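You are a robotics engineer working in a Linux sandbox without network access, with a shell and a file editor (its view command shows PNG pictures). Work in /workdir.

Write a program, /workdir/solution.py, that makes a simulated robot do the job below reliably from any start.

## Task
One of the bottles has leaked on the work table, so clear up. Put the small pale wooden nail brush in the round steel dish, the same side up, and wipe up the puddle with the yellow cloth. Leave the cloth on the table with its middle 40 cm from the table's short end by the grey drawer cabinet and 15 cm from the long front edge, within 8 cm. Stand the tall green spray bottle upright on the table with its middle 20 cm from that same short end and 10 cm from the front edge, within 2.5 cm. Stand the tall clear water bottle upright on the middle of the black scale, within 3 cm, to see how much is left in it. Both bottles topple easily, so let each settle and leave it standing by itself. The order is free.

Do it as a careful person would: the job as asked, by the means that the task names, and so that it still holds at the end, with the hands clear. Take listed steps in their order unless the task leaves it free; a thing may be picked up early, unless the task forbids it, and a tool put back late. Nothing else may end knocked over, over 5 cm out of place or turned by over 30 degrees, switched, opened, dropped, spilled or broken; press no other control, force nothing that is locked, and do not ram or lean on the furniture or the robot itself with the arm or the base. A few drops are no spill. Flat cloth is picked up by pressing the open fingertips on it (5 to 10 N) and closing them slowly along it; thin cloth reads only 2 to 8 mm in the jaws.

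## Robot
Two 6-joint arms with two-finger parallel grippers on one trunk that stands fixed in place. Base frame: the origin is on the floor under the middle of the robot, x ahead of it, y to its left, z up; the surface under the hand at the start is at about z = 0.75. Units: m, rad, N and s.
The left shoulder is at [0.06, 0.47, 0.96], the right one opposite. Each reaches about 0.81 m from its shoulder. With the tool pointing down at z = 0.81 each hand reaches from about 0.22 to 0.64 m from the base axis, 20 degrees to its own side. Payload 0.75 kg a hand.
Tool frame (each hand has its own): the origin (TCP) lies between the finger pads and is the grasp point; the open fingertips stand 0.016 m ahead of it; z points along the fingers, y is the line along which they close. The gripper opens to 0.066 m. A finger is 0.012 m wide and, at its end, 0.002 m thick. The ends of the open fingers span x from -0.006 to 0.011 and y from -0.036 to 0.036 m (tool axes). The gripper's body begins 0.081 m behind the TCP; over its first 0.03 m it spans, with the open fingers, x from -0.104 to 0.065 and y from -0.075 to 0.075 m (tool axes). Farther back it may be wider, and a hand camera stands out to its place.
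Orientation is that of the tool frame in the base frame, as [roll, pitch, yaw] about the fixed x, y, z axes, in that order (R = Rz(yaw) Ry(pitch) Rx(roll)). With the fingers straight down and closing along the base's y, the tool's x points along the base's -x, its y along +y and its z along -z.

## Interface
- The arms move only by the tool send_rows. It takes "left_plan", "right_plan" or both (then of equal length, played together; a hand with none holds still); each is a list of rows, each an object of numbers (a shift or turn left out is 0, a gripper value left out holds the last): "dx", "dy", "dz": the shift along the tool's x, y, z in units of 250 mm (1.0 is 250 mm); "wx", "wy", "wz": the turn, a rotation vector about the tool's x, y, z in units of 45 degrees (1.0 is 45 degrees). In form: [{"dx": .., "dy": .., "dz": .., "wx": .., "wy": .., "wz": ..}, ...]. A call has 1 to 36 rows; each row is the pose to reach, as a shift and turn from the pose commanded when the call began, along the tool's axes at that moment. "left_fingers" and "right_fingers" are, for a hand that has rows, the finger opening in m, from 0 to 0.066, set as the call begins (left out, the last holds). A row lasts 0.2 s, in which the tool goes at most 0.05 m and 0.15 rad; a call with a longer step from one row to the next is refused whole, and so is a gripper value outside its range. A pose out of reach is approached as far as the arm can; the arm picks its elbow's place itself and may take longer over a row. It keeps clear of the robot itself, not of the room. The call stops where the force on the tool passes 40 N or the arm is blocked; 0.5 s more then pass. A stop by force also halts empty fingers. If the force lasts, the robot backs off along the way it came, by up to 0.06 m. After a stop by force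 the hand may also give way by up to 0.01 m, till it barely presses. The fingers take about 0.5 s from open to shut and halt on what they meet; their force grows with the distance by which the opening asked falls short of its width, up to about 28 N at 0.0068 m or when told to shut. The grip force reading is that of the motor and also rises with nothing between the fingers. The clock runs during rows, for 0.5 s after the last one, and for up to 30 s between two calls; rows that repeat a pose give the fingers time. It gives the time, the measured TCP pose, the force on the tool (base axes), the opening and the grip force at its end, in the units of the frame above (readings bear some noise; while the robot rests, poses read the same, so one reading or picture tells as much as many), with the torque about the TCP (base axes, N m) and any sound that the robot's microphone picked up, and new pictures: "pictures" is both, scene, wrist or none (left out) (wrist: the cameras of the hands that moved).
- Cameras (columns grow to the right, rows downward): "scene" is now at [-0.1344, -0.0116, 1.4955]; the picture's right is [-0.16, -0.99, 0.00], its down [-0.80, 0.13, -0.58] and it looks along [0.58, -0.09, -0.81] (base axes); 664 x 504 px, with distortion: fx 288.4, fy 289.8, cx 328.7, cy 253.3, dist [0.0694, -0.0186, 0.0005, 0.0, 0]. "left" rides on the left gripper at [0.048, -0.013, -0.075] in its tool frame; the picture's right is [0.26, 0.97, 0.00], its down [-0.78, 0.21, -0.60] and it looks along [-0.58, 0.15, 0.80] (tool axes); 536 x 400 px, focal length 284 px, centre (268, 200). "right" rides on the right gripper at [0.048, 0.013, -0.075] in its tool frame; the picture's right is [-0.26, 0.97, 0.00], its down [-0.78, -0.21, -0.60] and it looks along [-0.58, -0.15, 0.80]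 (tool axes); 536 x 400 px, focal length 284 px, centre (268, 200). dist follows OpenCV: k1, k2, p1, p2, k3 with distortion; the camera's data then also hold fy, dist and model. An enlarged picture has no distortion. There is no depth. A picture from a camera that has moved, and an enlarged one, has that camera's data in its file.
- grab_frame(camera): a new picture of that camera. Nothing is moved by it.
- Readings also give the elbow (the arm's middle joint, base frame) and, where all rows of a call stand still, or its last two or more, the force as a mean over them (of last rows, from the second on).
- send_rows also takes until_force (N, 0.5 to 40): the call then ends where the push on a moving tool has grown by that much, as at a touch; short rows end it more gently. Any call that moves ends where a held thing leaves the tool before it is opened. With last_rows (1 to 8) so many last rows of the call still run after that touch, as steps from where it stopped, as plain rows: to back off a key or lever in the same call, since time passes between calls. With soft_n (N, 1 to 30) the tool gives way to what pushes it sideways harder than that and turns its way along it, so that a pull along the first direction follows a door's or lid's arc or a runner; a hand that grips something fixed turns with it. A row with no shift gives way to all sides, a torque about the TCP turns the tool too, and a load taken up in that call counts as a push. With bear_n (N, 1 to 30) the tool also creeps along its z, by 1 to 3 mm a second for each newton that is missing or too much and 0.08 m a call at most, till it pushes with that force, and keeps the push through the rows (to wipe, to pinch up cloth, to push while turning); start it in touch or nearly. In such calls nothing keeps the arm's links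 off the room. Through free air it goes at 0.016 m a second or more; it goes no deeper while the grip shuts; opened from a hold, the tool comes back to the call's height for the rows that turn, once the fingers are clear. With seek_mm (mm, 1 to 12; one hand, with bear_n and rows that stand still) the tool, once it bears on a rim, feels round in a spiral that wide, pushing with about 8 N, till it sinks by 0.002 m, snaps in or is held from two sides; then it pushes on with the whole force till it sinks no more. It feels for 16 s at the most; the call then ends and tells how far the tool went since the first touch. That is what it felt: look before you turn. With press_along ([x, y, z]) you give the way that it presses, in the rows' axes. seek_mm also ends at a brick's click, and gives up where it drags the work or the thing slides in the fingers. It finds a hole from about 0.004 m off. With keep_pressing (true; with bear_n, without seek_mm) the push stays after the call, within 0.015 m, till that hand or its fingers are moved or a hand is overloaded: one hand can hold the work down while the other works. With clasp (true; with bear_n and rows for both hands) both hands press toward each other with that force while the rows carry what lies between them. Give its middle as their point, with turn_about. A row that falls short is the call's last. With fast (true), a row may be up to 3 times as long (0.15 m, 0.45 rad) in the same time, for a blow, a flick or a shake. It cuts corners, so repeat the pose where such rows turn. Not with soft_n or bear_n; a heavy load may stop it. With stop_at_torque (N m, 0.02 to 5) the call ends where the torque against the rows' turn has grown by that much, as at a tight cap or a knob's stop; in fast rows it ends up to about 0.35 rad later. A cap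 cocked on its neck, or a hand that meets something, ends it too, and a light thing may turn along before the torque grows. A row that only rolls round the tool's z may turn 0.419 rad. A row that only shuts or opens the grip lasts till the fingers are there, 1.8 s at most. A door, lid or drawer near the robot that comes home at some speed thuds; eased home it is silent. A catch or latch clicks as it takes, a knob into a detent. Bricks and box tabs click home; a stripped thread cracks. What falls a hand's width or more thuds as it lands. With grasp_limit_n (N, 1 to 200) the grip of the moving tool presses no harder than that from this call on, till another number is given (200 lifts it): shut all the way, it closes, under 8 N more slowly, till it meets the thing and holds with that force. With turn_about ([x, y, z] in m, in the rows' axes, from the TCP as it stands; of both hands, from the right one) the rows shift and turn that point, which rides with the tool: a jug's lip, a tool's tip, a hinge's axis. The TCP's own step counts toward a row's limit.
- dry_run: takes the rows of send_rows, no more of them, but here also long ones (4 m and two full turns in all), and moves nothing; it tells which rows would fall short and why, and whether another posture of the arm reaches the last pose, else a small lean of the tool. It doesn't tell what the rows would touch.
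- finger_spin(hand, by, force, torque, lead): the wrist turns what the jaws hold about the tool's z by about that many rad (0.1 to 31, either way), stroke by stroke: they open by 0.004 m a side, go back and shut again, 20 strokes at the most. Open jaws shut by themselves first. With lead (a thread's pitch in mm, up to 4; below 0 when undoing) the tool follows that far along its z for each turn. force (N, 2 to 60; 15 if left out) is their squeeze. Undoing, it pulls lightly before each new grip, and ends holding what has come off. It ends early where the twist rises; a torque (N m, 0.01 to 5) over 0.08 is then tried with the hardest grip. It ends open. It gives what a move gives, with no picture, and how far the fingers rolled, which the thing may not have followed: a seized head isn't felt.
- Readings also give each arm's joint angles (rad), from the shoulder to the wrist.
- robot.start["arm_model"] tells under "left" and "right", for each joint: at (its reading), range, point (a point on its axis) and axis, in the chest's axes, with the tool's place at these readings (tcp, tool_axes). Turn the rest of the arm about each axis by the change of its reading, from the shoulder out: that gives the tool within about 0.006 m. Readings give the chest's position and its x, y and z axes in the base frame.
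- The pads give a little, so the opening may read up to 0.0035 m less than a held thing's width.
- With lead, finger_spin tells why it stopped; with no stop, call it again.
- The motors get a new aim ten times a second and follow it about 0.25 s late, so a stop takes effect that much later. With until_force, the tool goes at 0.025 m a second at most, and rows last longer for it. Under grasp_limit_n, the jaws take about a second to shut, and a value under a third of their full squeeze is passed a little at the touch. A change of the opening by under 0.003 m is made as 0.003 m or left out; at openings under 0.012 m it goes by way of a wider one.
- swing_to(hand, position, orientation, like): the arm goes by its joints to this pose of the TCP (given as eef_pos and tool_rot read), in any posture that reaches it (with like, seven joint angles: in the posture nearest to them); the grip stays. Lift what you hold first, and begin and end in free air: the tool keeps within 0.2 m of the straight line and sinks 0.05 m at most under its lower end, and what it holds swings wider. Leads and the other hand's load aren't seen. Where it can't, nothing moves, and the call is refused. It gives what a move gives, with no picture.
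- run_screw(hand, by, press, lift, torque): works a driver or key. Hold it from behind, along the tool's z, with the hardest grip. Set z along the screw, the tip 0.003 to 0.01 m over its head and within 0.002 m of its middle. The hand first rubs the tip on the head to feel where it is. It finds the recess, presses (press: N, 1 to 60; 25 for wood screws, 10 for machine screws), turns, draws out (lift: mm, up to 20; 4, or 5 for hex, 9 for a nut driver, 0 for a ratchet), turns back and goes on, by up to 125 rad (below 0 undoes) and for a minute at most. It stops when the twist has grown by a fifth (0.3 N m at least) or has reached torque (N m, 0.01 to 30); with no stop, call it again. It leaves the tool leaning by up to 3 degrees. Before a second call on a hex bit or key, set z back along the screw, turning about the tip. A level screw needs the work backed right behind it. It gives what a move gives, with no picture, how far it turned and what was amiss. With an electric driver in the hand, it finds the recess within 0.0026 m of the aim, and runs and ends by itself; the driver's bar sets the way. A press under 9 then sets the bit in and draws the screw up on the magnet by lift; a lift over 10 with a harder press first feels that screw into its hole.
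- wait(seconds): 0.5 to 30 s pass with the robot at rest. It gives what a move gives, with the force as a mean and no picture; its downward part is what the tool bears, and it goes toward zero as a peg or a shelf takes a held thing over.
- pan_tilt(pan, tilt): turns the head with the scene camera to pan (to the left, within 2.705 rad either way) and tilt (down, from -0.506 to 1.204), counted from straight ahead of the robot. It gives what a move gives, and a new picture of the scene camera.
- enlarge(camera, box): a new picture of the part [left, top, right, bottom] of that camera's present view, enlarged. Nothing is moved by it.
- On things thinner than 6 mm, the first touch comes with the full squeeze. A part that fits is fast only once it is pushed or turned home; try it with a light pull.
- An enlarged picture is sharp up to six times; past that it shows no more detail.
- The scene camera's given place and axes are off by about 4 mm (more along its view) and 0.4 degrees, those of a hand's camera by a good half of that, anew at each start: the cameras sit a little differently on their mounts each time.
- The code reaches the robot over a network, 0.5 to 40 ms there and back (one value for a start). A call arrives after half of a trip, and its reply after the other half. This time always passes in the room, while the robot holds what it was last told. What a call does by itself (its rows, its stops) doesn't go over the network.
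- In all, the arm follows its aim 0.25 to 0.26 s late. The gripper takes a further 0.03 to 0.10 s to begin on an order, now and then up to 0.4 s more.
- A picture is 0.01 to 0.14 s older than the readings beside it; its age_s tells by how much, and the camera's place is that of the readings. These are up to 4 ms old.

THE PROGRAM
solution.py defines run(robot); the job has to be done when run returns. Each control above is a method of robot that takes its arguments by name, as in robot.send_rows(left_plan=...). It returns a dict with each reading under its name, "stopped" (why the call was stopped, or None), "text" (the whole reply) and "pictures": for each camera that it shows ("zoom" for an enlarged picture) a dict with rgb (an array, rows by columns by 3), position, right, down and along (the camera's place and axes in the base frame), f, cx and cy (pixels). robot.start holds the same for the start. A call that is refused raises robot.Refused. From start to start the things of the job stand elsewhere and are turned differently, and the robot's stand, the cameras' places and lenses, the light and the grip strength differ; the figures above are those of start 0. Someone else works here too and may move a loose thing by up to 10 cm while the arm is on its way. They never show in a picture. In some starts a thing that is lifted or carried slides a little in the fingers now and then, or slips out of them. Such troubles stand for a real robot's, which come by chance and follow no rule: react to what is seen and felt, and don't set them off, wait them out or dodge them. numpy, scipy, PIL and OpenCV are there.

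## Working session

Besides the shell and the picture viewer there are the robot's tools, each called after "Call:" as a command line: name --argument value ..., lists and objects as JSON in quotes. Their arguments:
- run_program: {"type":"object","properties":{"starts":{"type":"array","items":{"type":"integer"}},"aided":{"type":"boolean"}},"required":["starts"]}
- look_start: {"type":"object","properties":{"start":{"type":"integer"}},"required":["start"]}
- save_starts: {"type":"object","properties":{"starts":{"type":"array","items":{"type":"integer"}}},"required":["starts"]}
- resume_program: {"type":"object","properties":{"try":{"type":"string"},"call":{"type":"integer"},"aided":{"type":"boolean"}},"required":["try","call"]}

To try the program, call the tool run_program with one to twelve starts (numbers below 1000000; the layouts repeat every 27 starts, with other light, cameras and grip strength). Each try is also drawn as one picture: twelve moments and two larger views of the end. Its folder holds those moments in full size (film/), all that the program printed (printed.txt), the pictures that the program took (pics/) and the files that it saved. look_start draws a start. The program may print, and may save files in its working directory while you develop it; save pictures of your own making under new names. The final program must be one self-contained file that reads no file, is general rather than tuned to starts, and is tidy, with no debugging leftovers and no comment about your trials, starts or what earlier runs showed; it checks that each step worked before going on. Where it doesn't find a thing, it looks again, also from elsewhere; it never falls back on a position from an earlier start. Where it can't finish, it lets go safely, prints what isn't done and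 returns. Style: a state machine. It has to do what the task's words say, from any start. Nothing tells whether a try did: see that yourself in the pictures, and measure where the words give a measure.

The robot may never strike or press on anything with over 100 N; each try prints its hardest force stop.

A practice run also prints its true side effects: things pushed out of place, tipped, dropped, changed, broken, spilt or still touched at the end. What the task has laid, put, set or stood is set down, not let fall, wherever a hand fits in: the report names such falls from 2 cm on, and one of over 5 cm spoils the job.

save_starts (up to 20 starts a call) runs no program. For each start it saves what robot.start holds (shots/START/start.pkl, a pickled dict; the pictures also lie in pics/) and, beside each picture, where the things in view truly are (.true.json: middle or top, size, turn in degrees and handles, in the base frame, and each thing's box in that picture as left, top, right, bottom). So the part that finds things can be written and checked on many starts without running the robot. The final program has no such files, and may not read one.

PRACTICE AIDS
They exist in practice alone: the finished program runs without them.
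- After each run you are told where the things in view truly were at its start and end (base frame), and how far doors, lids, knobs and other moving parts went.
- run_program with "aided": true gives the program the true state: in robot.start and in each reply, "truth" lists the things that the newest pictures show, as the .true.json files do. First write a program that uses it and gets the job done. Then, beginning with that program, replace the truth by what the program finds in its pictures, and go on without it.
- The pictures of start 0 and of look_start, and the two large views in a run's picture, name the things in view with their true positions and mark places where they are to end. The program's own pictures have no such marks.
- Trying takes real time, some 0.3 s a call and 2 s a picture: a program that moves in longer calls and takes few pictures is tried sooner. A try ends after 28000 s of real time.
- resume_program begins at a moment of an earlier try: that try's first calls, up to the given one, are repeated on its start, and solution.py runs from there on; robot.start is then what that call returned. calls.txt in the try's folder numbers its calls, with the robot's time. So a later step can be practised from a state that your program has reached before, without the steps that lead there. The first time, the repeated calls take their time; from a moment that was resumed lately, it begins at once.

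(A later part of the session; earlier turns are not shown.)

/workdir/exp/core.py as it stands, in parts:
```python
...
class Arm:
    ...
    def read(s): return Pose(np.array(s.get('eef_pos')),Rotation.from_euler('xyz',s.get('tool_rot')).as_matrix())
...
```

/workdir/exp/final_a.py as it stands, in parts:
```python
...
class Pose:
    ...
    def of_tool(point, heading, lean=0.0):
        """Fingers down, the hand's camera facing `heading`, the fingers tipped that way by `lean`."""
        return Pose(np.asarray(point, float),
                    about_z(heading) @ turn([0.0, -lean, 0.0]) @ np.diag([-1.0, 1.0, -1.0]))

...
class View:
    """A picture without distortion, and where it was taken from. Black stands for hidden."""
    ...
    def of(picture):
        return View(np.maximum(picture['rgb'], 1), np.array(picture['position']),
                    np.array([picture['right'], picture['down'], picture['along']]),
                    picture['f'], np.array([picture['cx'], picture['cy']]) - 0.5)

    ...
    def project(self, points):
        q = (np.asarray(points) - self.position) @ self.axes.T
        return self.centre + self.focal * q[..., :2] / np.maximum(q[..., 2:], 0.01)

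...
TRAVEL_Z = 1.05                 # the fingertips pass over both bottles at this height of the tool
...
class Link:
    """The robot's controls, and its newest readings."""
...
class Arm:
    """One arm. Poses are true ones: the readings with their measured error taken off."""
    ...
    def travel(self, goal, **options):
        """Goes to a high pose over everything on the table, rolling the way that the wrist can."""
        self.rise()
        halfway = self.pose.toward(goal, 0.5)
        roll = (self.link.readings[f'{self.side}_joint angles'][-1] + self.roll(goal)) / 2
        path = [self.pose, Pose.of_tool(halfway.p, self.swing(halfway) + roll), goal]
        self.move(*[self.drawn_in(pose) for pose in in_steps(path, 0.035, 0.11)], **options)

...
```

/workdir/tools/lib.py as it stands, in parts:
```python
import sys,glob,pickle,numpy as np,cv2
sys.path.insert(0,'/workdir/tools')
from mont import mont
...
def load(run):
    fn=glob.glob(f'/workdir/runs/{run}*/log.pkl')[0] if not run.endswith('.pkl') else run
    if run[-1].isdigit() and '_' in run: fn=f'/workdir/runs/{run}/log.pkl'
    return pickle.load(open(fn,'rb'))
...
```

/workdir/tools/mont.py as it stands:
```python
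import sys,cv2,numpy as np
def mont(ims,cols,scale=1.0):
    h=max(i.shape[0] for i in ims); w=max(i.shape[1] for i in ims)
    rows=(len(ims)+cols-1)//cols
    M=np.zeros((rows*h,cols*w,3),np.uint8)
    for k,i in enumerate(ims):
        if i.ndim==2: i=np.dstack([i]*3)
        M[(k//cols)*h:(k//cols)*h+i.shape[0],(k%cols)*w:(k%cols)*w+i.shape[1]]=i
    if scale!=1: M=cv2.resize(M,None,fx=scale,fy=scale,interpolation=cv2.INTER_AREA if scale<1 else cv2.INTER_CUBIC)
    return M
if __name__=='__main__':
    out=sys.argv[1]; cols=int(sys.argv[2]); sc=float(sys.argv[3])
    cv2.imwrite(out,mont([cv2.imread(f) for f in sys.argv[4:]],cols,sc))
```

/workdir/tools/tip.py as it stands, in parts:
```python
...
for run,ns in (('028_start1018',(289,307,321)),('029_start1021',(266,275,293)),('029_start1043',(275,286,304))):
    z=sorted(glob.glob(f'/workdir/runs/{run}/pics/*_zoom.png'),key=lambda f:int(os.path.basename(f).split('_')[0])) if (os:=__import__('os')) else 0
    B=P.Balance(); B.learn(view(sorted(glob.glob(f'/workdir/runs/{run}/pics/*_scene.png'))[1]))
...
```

View /workdir/v/b.png

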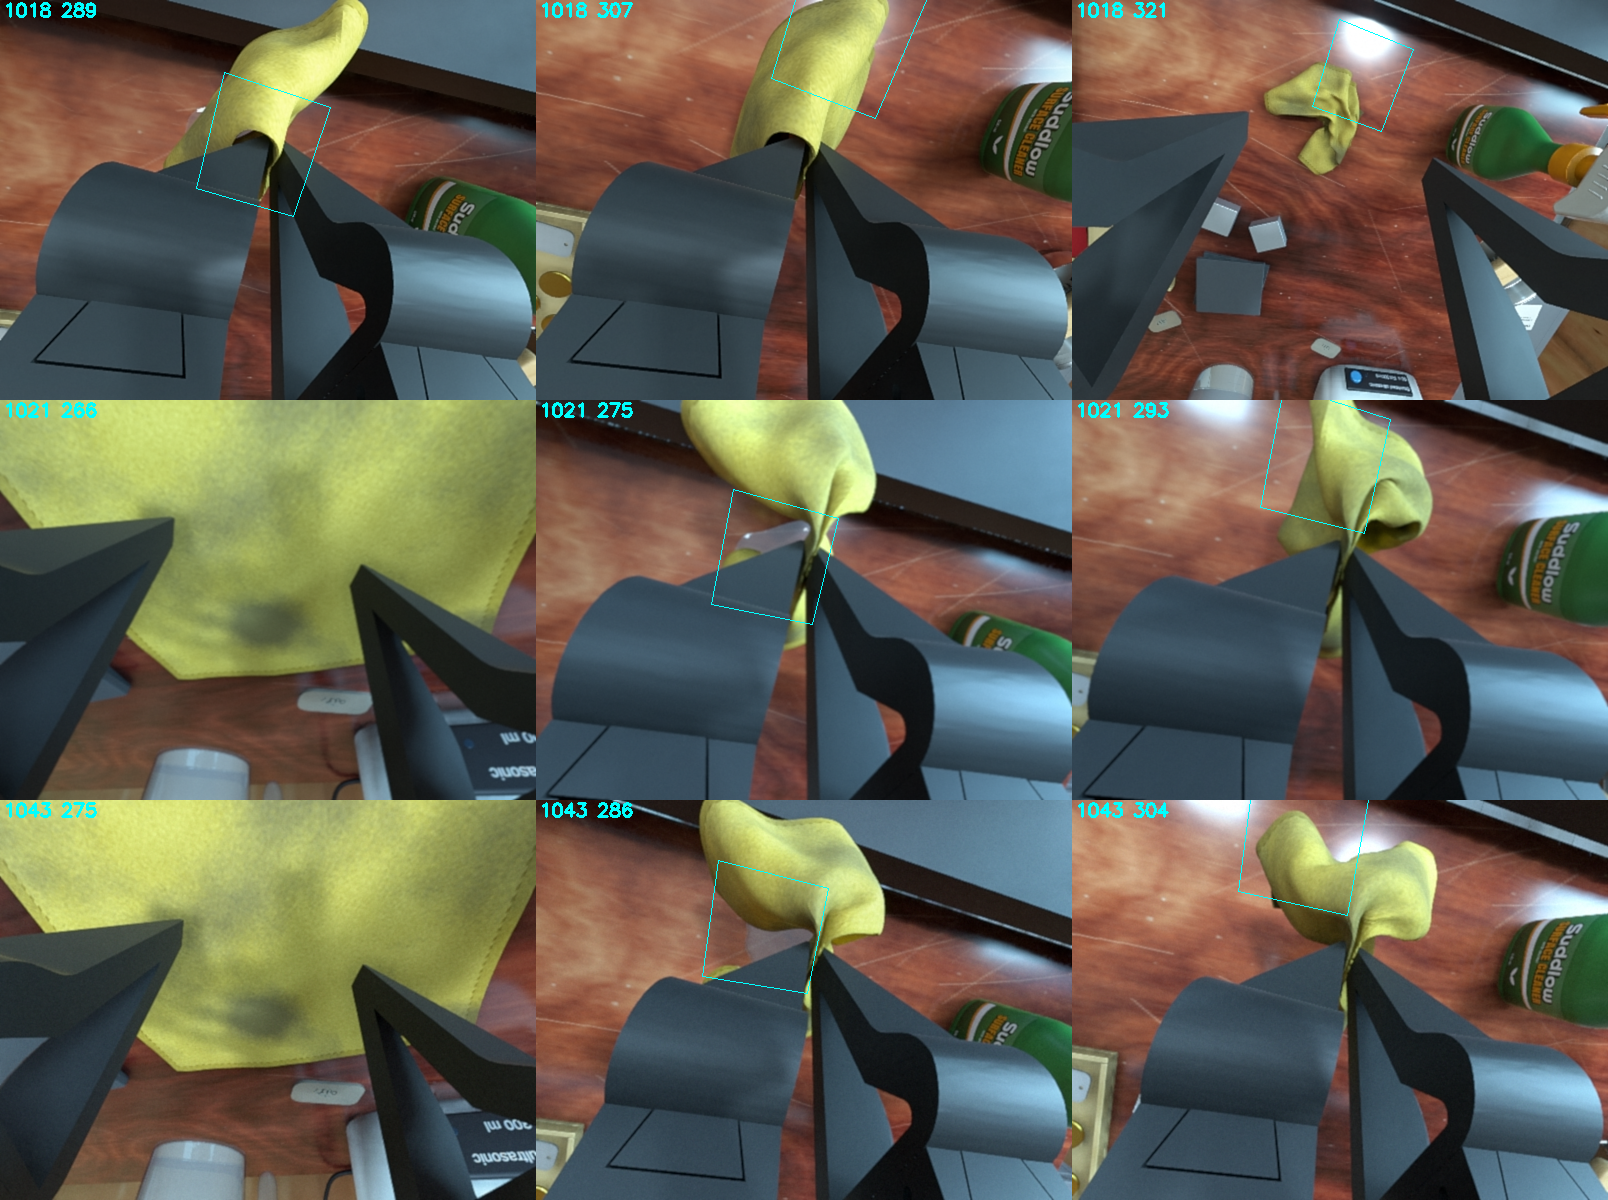

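```bash
cd /workdir && cat tools/build.py; ls exp; grep -n "^class \|^def \|    def " solution.py | sed -n 1,200p; sed -n '/^def run/,$p' solution.py
```

```text
import sys,glob,ast
src=''.join(open(f).read() for f in sorted(glob.glob('/workdir/src/[0-9]*.py')))
if 'final' in sys.argv:
    lines=src.split('\n'); drop=set()
    for n in ast.walk(ast.parse(src)):
        if isinstance(n,ast.Expr) and isinstance(n.value,ast.Call) and getattr(n.value.func,'id','')=='trace': drop|=set(range(n.lineno-1,n.end_lineno))
    src='\n'.join(l for i,l in enumerate(lines) if i not in drop)
else:
    src+=open('/workdir/exp/shim.py').read()+''.join(open(f).read() for f in sys.argv[1:])
compile(src,'solution.py','exec'); open('/workdir/solution.py','w').write(src); print(len(src.split('\n')),'lines')
base.py
close
collect.py
core.py
e1.py
e2.py
e3.py
final_a.py
final_results.txt
shim.py
slip.py
28:def turn(vector):
32:def turn_vector(matrix):
36:def about_z(angle):
41:def direction(angle):
45:def bearing(vector):
49:def wrapped(angle):
53:def apart(a, b):
58:def at_height(point, z):
63:class Pose:
68:    def of_tool(point, heading, lean=0.0):
74:    def heading(self):
77:    def raised(self, height):
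80:    def toward(self, other, part):
84:    def steps_to(self, other, length, angle):
89:def in_steps(path, length, angle):
98:def box(x0, x1, half_width, z0, z1):
102:def rings(*levels, x=0.0):
108:def slab(half_length, half_width, radius, z0, z1):
118:class Kind:
180:class Thing:
185:    def placed(self, points):
189:    def bulk(self):
192:    def gaps(self, points):
200:class Table:
205:    def spot(self, from_end, from_front):
208:    def from_front(self, points):
233:class Grid:
237:    def __init__(self, cell):
241:    def points(self, rows, columns, z=TABLE_Z):
245:    def index(self, point):
249:    def plane(self, z=TABLE_Z):
256:class View:
259:    def __init__(self, rgb, position, axes, focal, centre):
264:    def of(picture):
270:    def joined(tiles, focal=900.0, size=(1700, 700)):
283:    def moved(self, rotation, shift):
286:    def without(self, things):
294:    def project(self, points):
298:    def outline(self, points):
302:    def frames(self, points):
306:    def rays(self, pixels):
310:    def on_plane(self, pixels, z):
314:    def sample(self, image, points):
318:    def shown(self):
322:    def smooth(self):
326:    def hsv(self):
332:    def mask(self, colour):
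338:    def share(self, colour, lenient=False):
346:    def telling(self, colour, lenient=False):
356:    def tabletop(self):
361:    def allows(self, thing):
368:    def grain(self):
384:class Balance:
388:    def __init__(self):
391:    def learn(self, view):
402:    def applied(self, view):
409:def disc(size):
413:def blobs(mask, thinnest):
421:def likeness(view, thing, lenient=False):
446:def fitted(view, guess, trust=0):
452:    def varied(x):
456:    def cost(x):
467:def slide(first, later, thing):
489:def find_thing(view, chart, kind, support=None):
511:def find_dish(view, chart, least):
525:    def summed(image, kernel):
534:def find_cloth(view):
543:def find_clutter(view):
550:def find_liquid(view):
568:def find_edge(view, inside, outward, length):
589:def uncovered(before, now):
597:def locate_camera(view, chart):
614:    def misfit(x):
630:class Trouble(Exception):
634:class Link:
637:    def __init__(self, robot):
640:    def __call__(self, control, **arguments):
649:class Head:
653:    def __init__(self, link):
658:    def look(self):
668:class Arm:
678:    def __init__(self, link, side):
690:    def gap(self):
694:    def reading(self):
699:    def pose(self):
702:    def swing(self, pose):
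705:    def roll(self, pose):
708:    def with_error(self, pose, sign):
712:    def look(self, chart):
728:    def span(self, pose):
732:    def pitches(self, pose):
740:    def elbow(self, pose):
745:    def reaches(self, pose):
753:    def strain(self, pose):
760:    def drawn_in(self, pose):
766:    def over(self, pose):
771:    def clearance(self, pose, points, opening):
786:    def led(self, pose, lead):
794:    def send(self, start, aims, fingers=None, **options):
811:    def follow(self, poses, **options):
822:    def press(self, poses, force, **options):
827:    def move(self, *path, pace=FREE, **options):
830:    def glide(self, goal):
836:    def settle_at(self, goal, tolerance=0.002):
845:    def grip(self, opening, seconds, force=200.0):
848:    def touch_down(self, force, kind):
859:    def rise(self):
866:    def travel(self, goal, **options):
874:    def park(self):
888:class Move:
899:def obstacles(things, lowest=0.016):
904:def way_down(arm, grasp):
911:def is_clear(arm, path, kind, points, margin):
918:def carried(thing, grasp, pose):
924:def find_route(arm, thing, grasp, release, others, margin):
934:    def room(pose):
952:def stretches(move, clutter, others):
967:def plan_moves(arms, thing, foot, others):
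1002:def free_spots(chart, table, wet):
1013:def plan_wipe(arms, cloth, wet, goal, others):
1050:class Job:
1053:    def __init__(self, robot):
1070:    def run(self):
1082:    def others(self, kind):
1085:    def goal_of(self, kind):
1097:    def is_in_place(self, kind):
1104:    def is_dry(self):
1107:    def undone(self):
1112:    def views(self):
1126:    def make_room_for(self, arm):
1131:    def find_things(self, view):
1133:        def find(kind, finder):
1152:    def find_table(self, view):
1164:    def check_unmoved(self, held=None):
1177:    def survey(self):
1194:    def choose(self):
1206:    def plan_wiping(self):
1214:    def plan_tidying(self):
1220:    def plan_direct(self, kind):
1223:    def plan_detour(self, kind):
1232:        def pairs(mover, spots):
1241:        def best_of(mover, spots):
1244:        def near_spots(mover):
1257:    def arrive(self):
1267:    def sight(self, least, farthest):
1278:    def refit(self):
1285:    def approach(self):
1297:    def grasp(self):
1309:    def has_grip(self):
1313:    def check_grip(self):
1317:    def carry(self):
1338:    def set_down(self):
1348:    def touch_down(self):
1353:    def let_go(self):
1365:    def strokes(self, wet):
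1375:    def pinch(self):
1393:    def lower_cloth(self, point):
1400:    def wipe(self):
1413:    def inspect(self):
1425:    def lay_down(self):
1434:    def recover(self):
1448:    def finish(self):
1459:def run(robot):
def run(robot):
    Job(robot).run()
```

```bash
cd /workdir && sed -n 60,96p solution.py; sed -n 630,886p solution.py; sed -n 1050,1130p solution.py; cat exp/base.py | head -40
```

```text
@dataclass(frozen=True)
class Pose:
    p: np.ndarray
    R: np.ndarray

    @staticmethod
    def of_tool(point, heading, lean=0.0):
        """Fingers down, the hand's camera facing `heading`, the fingers tipped that way by `lean`."""
        return Pose(np.asarray(point, float),
                    about_z(heading) @ turn([0.0, -lean, 0.0]) @ np.diag([-1.0, 1.0, -1.0]))

    @property
    def heading(self):
        return wrapped(bearing(self.R[:, 1]) - np.pi / 2)

    def raised(self, height):
        return Pose(self.p + height * UP, self.R)

    def toward(self, other, part):
        return Pose(self.p + part * (other.p - self.p),
                    self.R @ turn(part * turn_vector(self.R.T @ other.R)))

    def steps_to(self, other, length, angle):
        return int(np.ceil(max(np.linalg.norm(other.p - self.p) / length,
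                               np.linalg.norm(turn_vector(self.R.T @ other.R)) / angle, 1)))


def in_steps(path, length, angle):
    """The poses along a path, the first left out, at most `length` and `angle` apart."""
    poses = []
    for a, b in zip(path, path[1:]):
        count = a.steps_to(b, length, angle)
        poses += [a.toward(b, (i + 1) / count) for i in range(count)]
    return poses

class Trouble(Exception):
    """A step has not worked. The job goes on from a fresh look at the table."""


class Link:
    """The robot's controls, and its newest readings."""

    def __init__(self, robot):
        self.robot, self.readings = robot, dict(robot.start)

    def __call__(self, control, **arguments):
        try:
            reply = getattr(self.robot, control)(**arguments)
        except self.robot.Refused as refusal:
            raise Trouble(f'{control} was refused: {refusal}') from refusal
        self.readings.update(reply)
        return reply


class Head:
    """The head camera, turned to the table once and for all."""
    STRIPS = ((0.18, 0.62), (-0.2, 0.22), (-0.56, -0.16))

    def __init__(self, link):
        self.link, self.balance = link, Balance()
        self.whole = View.of(link('pan_tilt', pan=0.0, tilt=0.95)['pictures']['scene'])
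        self.balance.learn(self.whole)

    def look(self):
        tiles = []
        for strip in self.STRIPS:
            pixels = self.whole.project(list(product((0.19, 0.86), strip, [TABLE_Z])))
            corners = np.clip([pixels.min(axis=0), pixels.max(axis=0)], 0, self.whole.rgb.shape[1::-1])
            reply = self.link('enlarge', camera='scene', box=[int(c) for c in corners.ravel()])
            tiles.append(View.of(reply['pictures']['zoom']))
        return self.balance.applied(View.joined(tiles))


class Arm:
    """One arm. Poses are true ones: the readings with their measured error taken off."""
    UPPER_ARM, FOREARM, HAND, THICKNESS = 0.3058, 0.3001, 0.1997, 0.04
    REACHES = (0.578, 0.586, 0.594)     # of the wrist; the farther out, the likelier friction reads as an overload
    PLAY = np.array([0.021, 0.008])     # how far friction keeps shoulder and elbow behind their aims
    # lowest and highest corners, in the tool's axes: shut fingertips, shut fingers, gripper body
    BOXES = np.array([[[-0.008, -0.003, -0.03], [0.012, 0.003, 0.016]],
                      [[-0.02, -0.027, -0.081], [0.02, 0.027, -0.03]],
                      [[-0.104, -0.075, -0.2], [0.065, 0.075, -0.078]]])

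    def __init__(self, link, side):
        self.link, self.side, self.balance = link, side, Balance()
        self.shoulder = np.add(link.readings['chest position'], link.readings['arm_model'][side]['point'][1])
        self.rest = Pose.of_tool([0.33, 0.44 * np.sign(self.shoulder[1]), 1.12], 0.0)
        self.reach = self.REACHES[0]        # how far it may stretch for the move under way
        self.error = np.zeros((2, 3))       # turn and shift, in axes that swing with the arm
        self.lead = np.zeros(2)             # of the aims of shoulder and elbow, within their play
        self.tried = []                     # the grasps that it has set out for

    # where it is

    @property
    def gap(self):
        return self.link.readings[f'{self.side}_finger_gap']

    @property
    def reading(self):
        return Pose(np.array(self.link.readings[f'{self.side}_eef_pos']),
                    Rotation.from_euler('xyz', self.link.readings[f'{self.side}_tool_rot']).as_matrix())

    @property
    def pose(self):
        return self.with_error(self.reading, 1)

    def swing(self, pose):
        return bearing(pose.p - self.shoulder)

    def roll(self, pose):
        return wrapped(pose.heading - self.swing(pose))

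    def with_error(self, pose, sign):
        twist, shift = sign * self.error @ about_z(self.swing(pose)).T
        return Pose(pose.p + shift, turn(twist) @ pose.R)

    def look(self, chart):
        """The hand camera's view and whether the grain was matched, which renews the error."""
        raw = View.of(self.link('grab_frame', camera=self.side)['pictures'][self.side])
        self.balance.learn(raw)
        raw, read, pose = self.balance.applied(raw), self.reading, self.pose
        rotation = pose.R @ read.R.T
        view = raw.moved(rotation, pose.p + rotation @ (raw.position - read.p) - raw.position)
        located = locate_camera(view, chart)
        if located:
            view, rotation = located, located.axes.T @ raw.axes
            shift = view.position + rotation @ (read.p - raw.position) - read.p
            self.error = np.array([turn_vector(rotation), shift]) @ about_z(self.swing(read))
        return view, located is not None

    # what it can do

    def span(self, pose):
        """From the shoulder to the wrist."""
        return pose.p - self.HAND * pose.R[:, 2] - self.shoulder

    def pitches(self, pose):
        """The rise of the upper arm, and the inner angle of the elbow."""
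        span, a, b = self.span(pose), self.UPPER_ARM, self.FOREARM
        c = np.linalg.norm(span)
        angles = np.arccos(np.clip([(a * a + c * c - b * b) / (2 * a * c),
                                    (a * a + b * b - c * c) / (2 * a * b)], -1.0, 1.0))
        return angles + [np.arcsin(span[2] / c), 0.0]

    def elbow(self, pose):
        rise = self.pitches(pose)[0]
        return self.shoulder + self.UPPER_ARM * (np.cos(rise) * direction(bearing(self.span(pose)))
                                                 + np.sin(rise) * UP)

    def reaches(self, pose):
        pose = self.with_error(pose, -1)
        span = self.span(pose)
        if not 0.2 < np.linalg.norm(span) < self.reach or abs(wrapped(pose.heading - bearing(span))) > 2.6:
            return False
        upper_arm = self.elbow(pose) - self.shoulder
        return upper_arm[2] > 0.058 and 0.3 < np.arccos((span - upper_arm) @ pose.R[:, 2] / self.FOREARM) < 2.1

    def strain(self, pose):
        """A cost for stretching, leaning, rolling the hand, and trying the same grasp again."""
        return (12 * max(np.linalg.norm(self.span(pose)) - 0.54, 0.0)
                + 0.6 * np.arccos(min(-pose.R[2, 2], 1.0))
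                + 0.1 * self.roll(pose) ** 2
                + 0.4 * sum(pose.steps_to(grasp, 0.012, 0.1) == 1 for grasp in self.tried))

    def drawn_in(self, pose):
        """The pose, moved level toward the shoulder as far as it must to be in reach."""
        span = self.span(self.with_error(pose, -1))
        most = np.sqrt(max((self.reach - 0.003) ** 2 - span[2] ** 2, 0.0))
        return Pose(pose.p - max(np.hypot(*span[:2]) - most, 0.0) * direction(bearing(span)), pose.R)

    def over(self, pose):
        """The pose drawn back along the fingers to the travelling height."""
        back = max(TRAVEL_Z - pose.p[2], 0.0) / pose.R[2, 2]
        return self.drawn_in(Pose(pose.p + back * pose.R[:, 2], pose.R))

    def clearance(self, pose, points, opening):
        """The least distance of the hand, opened so far, and the arm from some points."""
        local, boxes = ((points - pose.p) @ pose.R)[:, None], self.BOXES.copy()
        boxes[:2, :, 1] += [-opening / 2, opening / 2]
        outside = np.maximum(np.maximum(boxes[:, 0] - local, local - boxes[:, 1]), 0.0)
        least, elbow = np.sqrt((outside ** 2).sum(axis=2).min()), self.elbow(pose)
        for end in (self.shoulder, self.shoulder + self.span(pose)):
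            link = end - elbow
            part = np.clip((points - elbow) @ link / (link @ link), 0.0, 1.0)
            distances = np.linalg.norm(points - elbow - part[:, None] * link, axis=1)
            least = min(least, distances.min() - self.THICKNESS)
        return least

    # moving

    def led(self, pose, lead):
        """The pose with shoulder and elbow turned on by a lead."""
        axis = direction(bearing(self.span(pose)) - np.pi / 2)
        for pivot, angle in ((self.elbow(pose), lead[1]), (self.shoulder, lead[0])):
            rotation = turn(angle * axis)
            pose = Pose(pivot + rotation @ (pose.p - pivot), rotation @ pose.R)
        return pose

    def send(self, start, aims, fingers=None, **options):
        """Takes the commanded pose, which is `start`, through aims."""
        if fingers is not None:
            options[f'{self.side}_fingers'] = fingers
        aims = in_steps([start, *aims], 0.048, 0.145)
        for first in range(0, len(aims), 36):
            base = aims[first - 1] if first else start
            rows = [np.r_[(aim.p - base.p) @ base.R / 0.25, turn_vector(base.R.T @ aim.R) / (np.pi / 4)]
                    for aim in aims[first:first + 36]]
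            if 'bear_n' in options:
                options['press_along'] = (-UP @ base.R).tolist()
            plan = [dict(zip(('dx', 'dy', 'dz', 'wx', 'wy', 'wz'), row.tolist())) for row in rows]
            reply = self.link('send_rows', **{f'{self.side}_plan': plan}, **options)
            if reply['stopped']:
                self.lead = np.zeros(2)
                raise Trouble(f'the {self.side} arm was stopped: {reply["stopped"]}')

    def follow(self, poses, **options):
        """Goes through poses, one in each row. Where a joint turns back, its aim crosses its play."""
        lead, pitches, aims = self.lead, self.pitches(self.reading), []
        for pose in poses:
            aim = self.with_error(pose, -1)
            lead = np.clip(lead + 10 * (self.pitches(aim) - pitches), -self.PLAY, self.PLAY)
            pitches = self.pitches(aim)
            aims.append(self.led(aim, lead))
        self.send(self.led(self.reading, self.lead), aims, **options)
        self.lead = np.clip(lead + pitches - self.pitches(self.reading), -self.PLAY, self.PLAY)

    def press(self, poses, force, **options):
        """Goes through poses while the tool creeps down till it bears with a force."""
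        self.send(self.reading, [self.with_error(pose, -1) for pose in poses], bear_n=force, **options)
        self.lead = self.PLAY * np.sign(self.pitches(self.reading.raised(-0.01)) - self.pitches(self.reading))

    def move(self, *path, pace=FREE, **options):
        self.follow(in_steps([self.pose, *path], *pace) + [path[-1]], **options)

    def glide(self, goal):
        """Moves with a soft start and end, for a load that swings or topples."""
        start = self.pose
        count = start.steps_to(goal, *GENTLE) + 2
        self.follow([start.toward(goal, (1 - np.cos(np.pi * (i + 1) / count)) / 2) for i in range(count)])

    def settle_at(self, goal, tolerance=0.002):
        """Moves, and then makes up for what the soft joints have left."""
        for _ in range(5):
            self.move(goal, pace=SLOW)
            if np.linalg.norm(self.pose.p - goal.p) < tolerance:
                break
        if np.linalg.norm(self.pose.p - goal.p) > tolerance + 0.008:
            raise Trouble(f'the {self.side} hand does not get to its place')

    def grip(self, opening, seconds, force=200.0):
        self.follow([self.pose] * round(seconds / 0.2), fingers=opening, grasp_limit_n=force)

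    def touch_down(self, force, kind):
        """Sinks till a kind of thing, in the fingers or under them, bears on something."""
        for rows in [12] + [8] * 12:
            pose = self.pose
            if pose.p[2] < TABLE_Z + kind.grip[2] - 0.025:
                break
            self.press([pose] * rows, force)
            if pose.p[2] - self.pose.p[2] < 0.001:
                return
        raise Trouble(f'the {self.side} hand finds nothing to bear on')

    def rise(self):
        """Goes up to the travelling height: straight up as far as the arm reaches."""
        pose = self.pose
        if pose.p[2] < TRAVEL_Z - 0.02:
            heights = np.linspace(0.0, TRAVEL_Z - pose.p[2], int((TRAVEL_Z - pose.p[2]) / 0.03) + 2)
            self.move(*[self.drawn_in(pose.raised(height)) for height in heights[1:]])

    def travel(self, goal, **options):
        """Goes to a high pose over everything on the table, rolling the way that the wrist can."""
        self.rise()
        halfway = self.pose.toward(goal, 0.5)
        roll = (self.link.readings[f'{self.side}_joint angles'][-1] + self.roll(goal)) / 2
        path = [self.pose, Pose.of_tool(halfway.p, self.swing(halfway) + roll), goal]
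        self.move(*[self.drawn_in(pose) for pose in in_steps(path, 0.035, 0.11)], **options)

    def park(self):
        if np.linalg.norm(self.pose.p - self.rest.p) > 0.05:
            self.travel(self.rest)


# ------------------------------------------------------------------------------------ planning

DECK_EDGE = np.array([[DECK_FRONT, y, DECK_Z] for y in np.arange(-0.6, 0.6, 0.015)])
MARGINS = (0.03, 0.018, 0.008)          # room left to other things: the widest that can be had
LEANS = (0.0, 0.15, -0.15, 0.3, -0.3, 0.45, -0.45, 0.55)
PINCH_Z = TABLE_Z + CLOTH.grip[2]


class Job:
    """The state machine. Each state is a method that returns the next state."""

    def __init__(self, robot):
        self.link = Link(robot)
        self.arms = {side: Arm(self.link, side) for side in ('left', 'right')}
        self.head = None
        self.chart = None           # the head camera's view at the last survey
        self.table = None
        self.things = {}            # by kind, as last seen
        self.cloth = None           # the points of the table under the cloth
        self.puddle = None          # the points of the puddle as first seen
        self.wet = None             # the points that are still to be wiped
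        self.move = None            # the move under way
        self.holding = False
        self.grip_view = None       # the hand's view just after the fingers closed
        self.way_back = []          # the poses that lead a held thing back to where it can stand
        self.let_slip = set()       # the kinds that were not set down at the end of their last move
        self.tries = Counter()

    def run(self):
        state = self.survey
        while state:
            try:
                state = state()
            except Trouble as trouble:
                print(f'{state.__name__}: {trouble}')
                self.tries['trouble'] += 1
                state = self.recover if self.tries['trouble'] < MOST_TROUBLES else self.finish()

    # what is known

    def others(self, kind):
        return [thing for thing in self.things.values() if thing.kind is not kind]

    def goal_of(self, kind):
        """Where the foot of a thing belongs, or None if that place has not been seen."""
        if kind is WATER and SCALE in self.things:
            scale = self.things[SCALE]
            away = direction(scale.yaw) * np.sign(np.cos(scale.yaw))
            return scale.foot + PAN_OFFSET * away + SCALE.seat * UP
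        if kind is BRUSH and DISH in self.things:
            return self.things[DISH].foot + DISH.seat * UP
        if kind in (SPRAY, CLOTH) and self.table:
            return self.table.spot(*(SPRAY_PLACE if kind is SPRAY else CLOTH_PLACE))
        return None

    def is_in_place(self, kind):
        goal = self.goal_of(kind)
        if kind is CLOTH:
            return goal is not None and self.cloth is not None and apart(self.cloth.mean(axis=0), goal) < 0.05
        tolerance = {WATER: 0.015, SPRAY: 0.015, BRUSH: 0.03}[kind]
        return goal is not None and kind in self.things and apart(self.things[kind].foot, goal) < tolerance

    def is_dry(self):
        return self.wet is not None and not len(self.wet)

    def undone(self):
        misplaced = [f'the {kind.name} is not in its place' for kind in (BRUSH, SPRAY, WATER, CLOTH)
                     if not self.is_in_place(kind)]
        return misplaced + ([] if self.is_dry() else ['the puddle is not wiped up'])

    def views(self):
        """The head camera's view, then for as long as more are asked for, the hands' views."""
        yield self.chart
        lookouts = [(self.arms[side], Pose.of_tool([x, y, TRAVEL_Z], heading, lean))
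                    for side, x, y, heading, lean in LOOKOUTS]
        if self.move and self.table:
            lookouts.insert(0, (self.move.arm, way_down(self.move.arm, self.move.release)[0]))
        for arm, pose in lookouts:
            self.make_room_for(arm)
            arm.travel(pose)
            view, located = arm.look(self.chart)
            if located:
                yield view

    def make_room_for(self, arm):
        for other in self.arms.values():
            if other is not arm:
                other.park()

import pickle, time
import numpy as np
from scipy.spatial.transform import Rotation as Rot
DOWN=np.diag([-1.,1.,-1.])
def Rz(a): return Rot.from_euler('z',a).as_matrix()
def Ry(a): return Rot.from_euler('y',a).as_matrix()
def Rx(a): return Rot.from_euler('x',a).as_matrix()
class B:
    def __init__(s,robot):
        s.r=robot; s.last=dict(robot.start); s.log=[('start',{},dict(robot.start))]
    def call(s,name,**k):
        o=getattr(s.r,name)(**k)
        s.log.append((name,k,o))
        s.last.update({a:b for a,b in o.items()})
        return o
    def pose(s,h):
        return np.array(s.last[h+'_eef_pos']),Rot.from_euler('xyz',s.last[h+'_tool_rot']).as_matrix()
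    def rows(s,h,p,R,step=0.035,n=None):
        p0,R0=s.pose(h)
        if R is None: R=R0
        d=R0.T@(np.array(p)-p0); w=Rot.from_matrix(R0.T@R).as_rotvec()
        n=n or int(max(1,np.ceil(np.linalg.norm(d)/step),np.ceil(np.linalg.norm(w)/0.13)))
        return [dict(zip(['dx','dy','dz','wx','wy','wz'],map(float,np.r_[d/0.25,w/(np.pi/4)]*(i+1)/n))) for i in range(n)]
    def go(s,h,p,R=None,step=0.035,hold=1,**k):
        rows=s.rows(h,p,R,step); rows+= [rows[-1]]*hold
        o=s.call('send_rows',**{h+'_plan':rows},**k)
        p1,R1=s.pose(h)
        print(h,'to',np.round(p,3),'err mm',np.round((p1-p)*1e3,1),'deg',None if R is None else np.round(np.degrees(Rot.from_matrix(R1@R.T).as_rotvec()),2),'F',o[h+'_ft_force'],'gap',o[h+'_finger_gap'],o['stopped'],'t',o['time_s'])
        return o
    def save(s): pickle.dump(s.log,open('log.pkl','wb'))
```

```bash
cd /workdir && grep -n "^TRAVEL_Z\|^LOOKOUTS" -A2 solution.py | head; python - <<'E'
import pickle,glob
s=pickle.load(open(sorted(glob.glob('/workdir/shots/*/start.pkl'))[0],'rb'))
pt=[list(map(float,p)) for p in s['arm_model']['left']['point']]
open('/workdir/exp/probe.py','w').write(f'''

def run(robot):
    link = Link(robot)
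    link('wait', seconds=0.5)
    link.readings.setdefault('arm_model', {{'left': {{'point': {pt}}}}})
    link.readings.setdefault('chest position', [0.0, 0.0, 0.96])
    arm = Arm(link, 'left')
    for x, y in ((0.30, 0.20), (0.26, 0.08), (0.30, -0.02)):
        arm.travel(Pose.of_tool([x, y, TRAVEL_Z], np.pi * 0))
        view = View.of(link('grab_frame', camera='left')['pictures']['left'])
        px = view.project(np.array([[a, b, 0.75] for a in (0.15, 0.33) for b in (-0.02, 0.2)]))
        c = np.clip([px.min(axis=0), px.max(axis=0)], 0, [536, 400])
        link('enlarge', camera='left', box=[int(v) for v in c.ravel()])
''')
E
cat exp/final_a.py exp/probe.py > solution.py; python -c "compile(open('/workdir/solution.py').read(),'s','exec')"; tail -16 solution.py | cut -c1-140
```

```text
626:TRAVEL_Z = 1.05                 # the fingertips pass over both bottles at this height of the tool
627-FREE, SLOW, GENTLE = (0.04, 0.12), (0.015, 0.08), (0.012, 0.07)     # shift and turn in one row
628-
--
1042:LOOKOUTS = (('left', 0.42, 0.14, 1.57, 0.0), ('left', 0.36, 0.26, -3.0, 0.35),
1043-            ('left', 0.42, 0.36, -0.2, 0.0), ('left', 0.30, 0.12, -0.3, 0.0),
1044-            ('right', 0.30, -0.22, 0.3, 0.0), ('left', 0.25, 0.40, -1.2, 0.0))
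def run(robot):
    Job(robot).run()


def run(robot):
    link = Link(robot)
    link('wait', seconds=0.5)
    link.readings.setdefault('arm_model', {'left': {'point': [[0.06, 0.47, -0.048], [0.06, 0.47, 0.0], [0.06, 0.47, 0.0], [0.1343, 0.4066, 0
    link.readings.setdefault('chest position', [0.0, 0.0, 0.96])
    arm = Arm(link, 'left')
    for x, y in ((0.30, 0.20), (0.26, 0.08), (0.30, -0.02)):
        arm.travel(Pose.of_tool([x, y, TRAVEL_Z], np.pi * 0))
        view = View.of(link('grab_frame', camera='left')['pictures']['left'])
        px = view.project(np.array([[a, b, 0.75] for a in (0.15, 0.33) for b in (-0.02, 0.2)]))
        c = np.clip([px.min(axis=0), px.max(axis=0)], 0, [536, 400])
        link('enlarge', camera='left', box=[int(v) for v in c.ravel()])
```

Call:
resume_program --try "028_start1018" --call 291

```text
start 1018: the program ran to its end; ended at 288 s after 10 calls; force stops 0; side effects: none; picture: runs/030_start1018/film.png
truly, at the start (base frame, m): soot brush middle [0.29, 0.292, 0.767], turned -74.0 degrees; dish top [0.444, 0.451, 0.764], turned 163.0 degrees; yellow wiping cloth middle [0.548, 0.228, 0.751], its own corners [[0.459, 0.321, 0.751], [0.454, 0.144, 0.752], [0.631, 0.137, 0.751], [0.637, 0.314, 0.751]], 100% lying open; work table front strip top [0.3, -0.04, 0.75], turned -90.0 degrees; surface cleaner middle [0.321, 0.012, 0.862], turned 0.0 degrees; water bottle middle [0.34, -0.08, 0.856], turned -90.0 degrees; kitchen scale pan top [0.328, -0.24, 0.768], turned -90.0 degrees; surface cleaner trigger middle [0.291, 0.012, 0.93], turned to -0.0 degrees (shut 0.0, open 20.0); lid middle [0.34, -0.08, 0.96], turned -90.0 degrees; aluminium block middle [0.472, 0.025, 0.76], turned -101.0 degrees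; steel tag middle [0.477, -0.067, 0.755], turned -99.0 degrees; aluminium block middle [0.484, 0.093, 0.76], turned -63.0 degrees; steel parts dish middle [0.444, 0.451, 0.771], turned 163.0 degrees; steel tag middle [0.477, -0.133, 0.755], turned -84.0 degrees; kitchen scale middle [0.31, -0.24, 0.759], turned -90.0 degrees; brass disc middle [0.527, -0.057, 0.755], turned -90.0 degrees
truly, at the end (base frame, m): soot brush middle [0.447, 0.445, 0.781], turned -38.0 degrees; dish top [0.444, 0.451, 0.764], turned 163.0 degrees; yellow wiping cloth middle [0.309, 0.129, 0.76], its own corners [[0.309, 0.102, 0.751], [0.275, 0.134, 0.751], [0.368, 0.113, 0.752], [0.292, 0.176, 0.751]], 31% lying open; work table front strip top [0.3, -0.04, 0.75], turned -90.0 degrees; surface cleaner middle [0.275, 0.322, 0.862], turned 0.0 degrees; water bottle middle [0.326, -0.244, 0.874], turned -90.0 degrees; lid middle [0.326, -0.244, 0.978], turned -90.0 degrees; tray side clamp middle [0.341, -0.635, 0.976], slid to 0.0 (shut 0.0, open 0.064); surface cleaner trigger middle [0.244, 0.323, 0.93], turned to -0.0 degrees (shut 0.0, open 20.0); aluminium block middle [0.472, 0.025, 0.76], turned -101.0 degrees; aluminium block middle [0.484, 0.093, 0.76], turned -63.0 degrees; steel tag middle [0.477, -0.067, 0.755], turned -99.0 degrees; steel tag middle [0.477, -0.133, 0.755], turned -84.0 degrees; brass disc middle [0.527, -0.057, 0.755], turned -90.0 degrees; kitchen scale tare button middle [0.224, -0.295, 0.769], slid to -0.0 (shut 0.0, open 0.002); kitchen scale middle [0.31, -0.24, 0.759], turned -90.0 degrees
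truly, parts that move: surface cleaner trigger turns from 0 (shut) to 20 (open) degrees: -0 at the start, -0 to -0 on the way, -0 at the end; kitchen scale tare button slides from 0 (shut) to 2 (open) mm: -0 at the start, -0 to -0 on the way, -0 at the end; tray side clamp slides from 0 (shut) to 64 (open) mm: 0 at the start, 0 to 0 on the way, 0 at the end; laptop tray turns from 0 (shut) to 40 (open) degrees: -0 at the start, -0 to -0 on the way, -0 at the end; bath start button slides from 0 (shut) to 2 (open) mm: -0 at the start, -0 to -0 on the way, -0 at the end; bath lid turns from 0 (shut) to 100 (open) degrees: -0 at the start, -0 to -0 on the way, -0 at the end
```

Call:
resume_program --try "029_start1021" --call 273

```text
start 1021: the program ran to its end; ended at 269 s after 10 calls; force stops 0; side effects: none; picture: runs/031_start1021/film.png
truly, at the start (base frame, m): soot brush middle [0.299, 0.185, 0.767], turned 116.0 degrees; dish top [0.532, 0.394, 0.764], turned -154.0 degrees; yellow wiping cloth middle [0.548, 0.178, 0.751], its own corners [[0.459, 0.271, 0.751], [0.454, 0.094, 0.752], [0.631, 0.087, 0.751], [0.637, 0.264, 0.751]], 100% lying open; work table front strip top [0.3, -0.09, 0.75], turned -90.0 degrees; surface cleaner middle [0.381, 0.091, 0.862], turned 0.0 degrees; water bottle middle [0.34, -0.13, 0.856], turned -90.0 degrees; kitchen scale pan top [0.328, -0.29, 0.768], turned -90.0 degrees; lid middle [0.34, -0.13, 0.96], turned -90.0 degrees; surface cleaner trigger middle [0.35, 0.091, 0.93], turned to -0.0 degrees (shut 0.0, open 20.0); steel parts dish middle [0.532, 0.394, 0.771], turned -154.0 degrees; aluminium block middle [0.484, 0.043, 0.76], turned -63.0 degrees; aluminium block middle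 [0.472, -0.025, 0.76], turned -101.0 degrees; steel tag middle [0.477, -0.117, 0.755], turned -99.0 degrees; kitchen scale middle [0.31, -0.29, 0.759], turned -90.0 degrees; steel tag middle [0.477, -0.183, 0.755], turned -84.0 degrees; brass disc middle [0.527, -0.107, 0.755], turned -90.0 degrees
truly, at the end (base frame, m): soot brush middle [0.534, 0.391, 0.781], turned 135.0 degrees; dish top [0.532, 0.394, 0.764], turned -154.0 degrees; yellow wiping cloth middle [0.313, 0.05, 0.761], its own corners [[0.303, 0.111, 0.751], [0.259, 0.02, 0.751], [0.342, 0.035, 0.752], [0.285, 0.062, 0.751]], 29% lying open; work table front strip top [0.3, -0.09, 0.75], turned -90.0 degrees; surface cleaner middle [0.278, 0.27, 0.862], turned 1.0 degrees; water bottle middle [0.323, -0.294, 0.874], turned -90.0 degrees; lid middle [0.323, -0.294, 0.978], turned -90.0 degrees; tray side clamp middle [0.34, -0.685, 0.976], slid to 0.0 (shut 0.0, open 0.064); surface cleaner trigger middle [0.247, 0.269, 0.93], turned to -0.0 degrees (shut 0.0, open 20.0); aluminium block middle [0.472, -0.025, 0.76], turned -101.0 degrees; aluminium block middle [0.484, 0.043, 0.76], turned -63.0 degrees; steel tag middle [0.477, -0.117, 0.755], turned -99.0 degrees; kitchen scale tare button middle [0.224, -0.345, 0.769], slid to -0.0 (shut 0.0, open 0.002); kitchen scale middle [0.31, -0.29, 0.759], turned -90.0 degrees; brass disc middle [0.527, -0.107, 0.755], turned -90.0 degrees; steel tag middle [0.477, -0.183, 0.755], turned -84.0 degrees
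truly, parts that move: surface cleaner trigger turns from 0 (shut) to 20 (open) degrees: -0 at the start, -0 to -0 on the way, -0 at the end; kitchen scale tare button slides from 0 (shut) to 2 (open) mm: -0 at the start, -0 to -0 on the way, -0 at the end; bath start button slides from 0 (shut) to 2 (open) mm: -0 at the start, -0 to -0 on the way, -0 at the end; bath lid turns from 0 (shut) to 100 (open) degrees: -0 at the start, -0 to -0 on the way, -0 at the end; tray side clamp slides from 0 (shut) to 64 (open) mm: 0 at the start, 0 to 0 on the way, 0 at the end
```

Call:
resume_program --try "029_start1043" --call 284

```text
start 1043: the program ran to its end; ended at 271 s after 10 calls; force stops 0; side effects: none; picture: runs/032_start1043/film.png
truly, at the start (base frame, m): soot brush middle [0.289, 0.212, 0.767], turned 165.0 degrees; dish top [0.508, 0.397, 0.764], turned -150.0 degrees; yellow wiping cloth middle [0.548, 0.178, 0.751], its own corners [[0.459, 0.271, 0.751], [0.454, 0.094, 0.752], [0.631, 0.087, 0.751], [0.637, 0.264, 0.751]], 100% lying open; work table front strip top [0.3, -0.09, 0.75], turned -90.0 degrees; surface cleaner middle [0.369, 0.018, 0.862], turned 0.0 degrees; water bottle middle [0.34, -0.13, 0.856], turned -90.0 degrees; kitchen scale pan top [0.328, -0.29, 0.768], turned -90.0 degrees; surface cleaner trigger middle [0.338, 0.018, 0.93], turned to -0.0 degrees (shut 0.0, open 20.0); lid middle [0.34, -0.13, 0.96], turned -90.0 degrees; aluminium block middle [0.472, -0.025, 0.76], turned -101.0 degrees; steel parts dish middle [0.508, 0.397, 0.771], turned -150.0 degrees; steel tag middle [0.477, -0.117, 0.755], turned -99.0 degrees; aluminium block middle [0.484, 0.043, 0.76], turned -63.0 degrees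; brass disc middle [0.527, -0.107, 0.755], turned -90.0 degrees; steel tag middle [0.477, -0.183, 0.755], turned -84.0 degrees; brass disc middle [0.553, -0.137, 0.755], turned -90.0 degrees
truly, at the end (base frame, m): soot brush middle [0.506, 0.402, 0.781], turned 164.0 degrees; dish top [0.508, 0.397, 0.764], turned -150.0 degrees; yellow wiping cloth middle [0.312, 0.101, 0.763], its own corners [[0.27, 0.13, 0.753], [0.305, 0.05, 0.752], [0.401, 0.096, 0.751], [0.286, 0.097, 0.752]], 30% lying open; work table front strip top [0.3, -0.09, 0.75], turned -90.0 degrees; surface cleaner middle [0.277, 0.272, 0.862], turned 0.0 degrees; water bottle middle [0.319, -0.294, 0.874], turned -90.0 degrees; kitchen scale pan top [0.328, -0.29, 0.768], turned -90.0 degrees; lid middle [0.319, -0.294, 0.978], turned -90.0 degrees; surface cleaner trigger middle [0.247, 0.272, 0.93], turned to -0.0 degrees (shut 0.0, open 20.0); tray side clamp middle [0.34, -0.685, 0.976], slid to 0.0 (shut 0.0, open 0.064); aluminium block middle [0.472, -0.025, 0.76], turned -101.0 degrees; aluminium block middle [0.484, 0.043, 0.76], turned -63.0 degrees; kitchen scale tare button middle [0.224, -0.345, 0.769], slid to -0.0 (shut 0.0, open 0.002); steel tag middle [0.477, -0.117, 0.755], turned -99.0 degrees; kitchen scale middle [0.31, -0.29, 0.759], turned -90.0 degrees; brass disc middle [0.527, -0.107, 0.755], turned -90.0 degrees
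truly, parts that move: surface cleaner trigger turns from 0 (shut) to 20 (open) degrees: -0 at the start, -0 to -0 on the way, -0 at the end; tray side clamp slides from 0 (shut) to 64 (open) mm: 0 at the start, 0 to 0 on the way, 0 at the end; kitchen scale tare button slides from 0 (shut) to 2 (open) mm: -0 at the start, -0 to -0 on the way, -0 at the end; laptop lid turns from 0 (shut) to 120 (open) degrees: 106 at the start, 106 to 106 on the way, 106 at the end; bath start button slides from 0 (shut) to 2 (open) mm: -0 at the start, -0 to -0 on the way, -0 at the end; bath lid turns from 0 (shut) to 100 (open) degrees: -0 at the start, -0 to -0 on the way, -0 at the end
```

```bash
cd /workdir && cp exp/final_a.py solution.py && md5sum solution.py && python - <<'E'
import sys,json,os; sys.path.insert(0,'/workdir/tools')
from lib import *
ims=[]
for run in ('030_start1018','031_start1021','032_start1043'):
    z=sorted(glob.glob(f'/workdir/runs/{run}/pics/*_zoom.png'),key=lambda f:int(os.path.basename(f).split('_')[0]))[-3:]
    for f in z:
        im=cv2.imread(f); s=min(520/im.shape[1],400/im.shape[0]); im=cv2.resize(im,None,fx=s,fy=s,interpolation=cv2.INTER_AREA)
        c=np.zeros((400,520,3),np.uint8); c[:im.shape[0],:im.shape[1]]=im
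        cv2.putText(c,run[9:],(3,16),0,0.6,(255,255,0),2); ims.append(c)
cv2.imwrite('/workdir/v/b.png',mont(ims,3,1.0))
E
```

```text
246a8baf80e22104f8f2340e0655219c  solution.py
```

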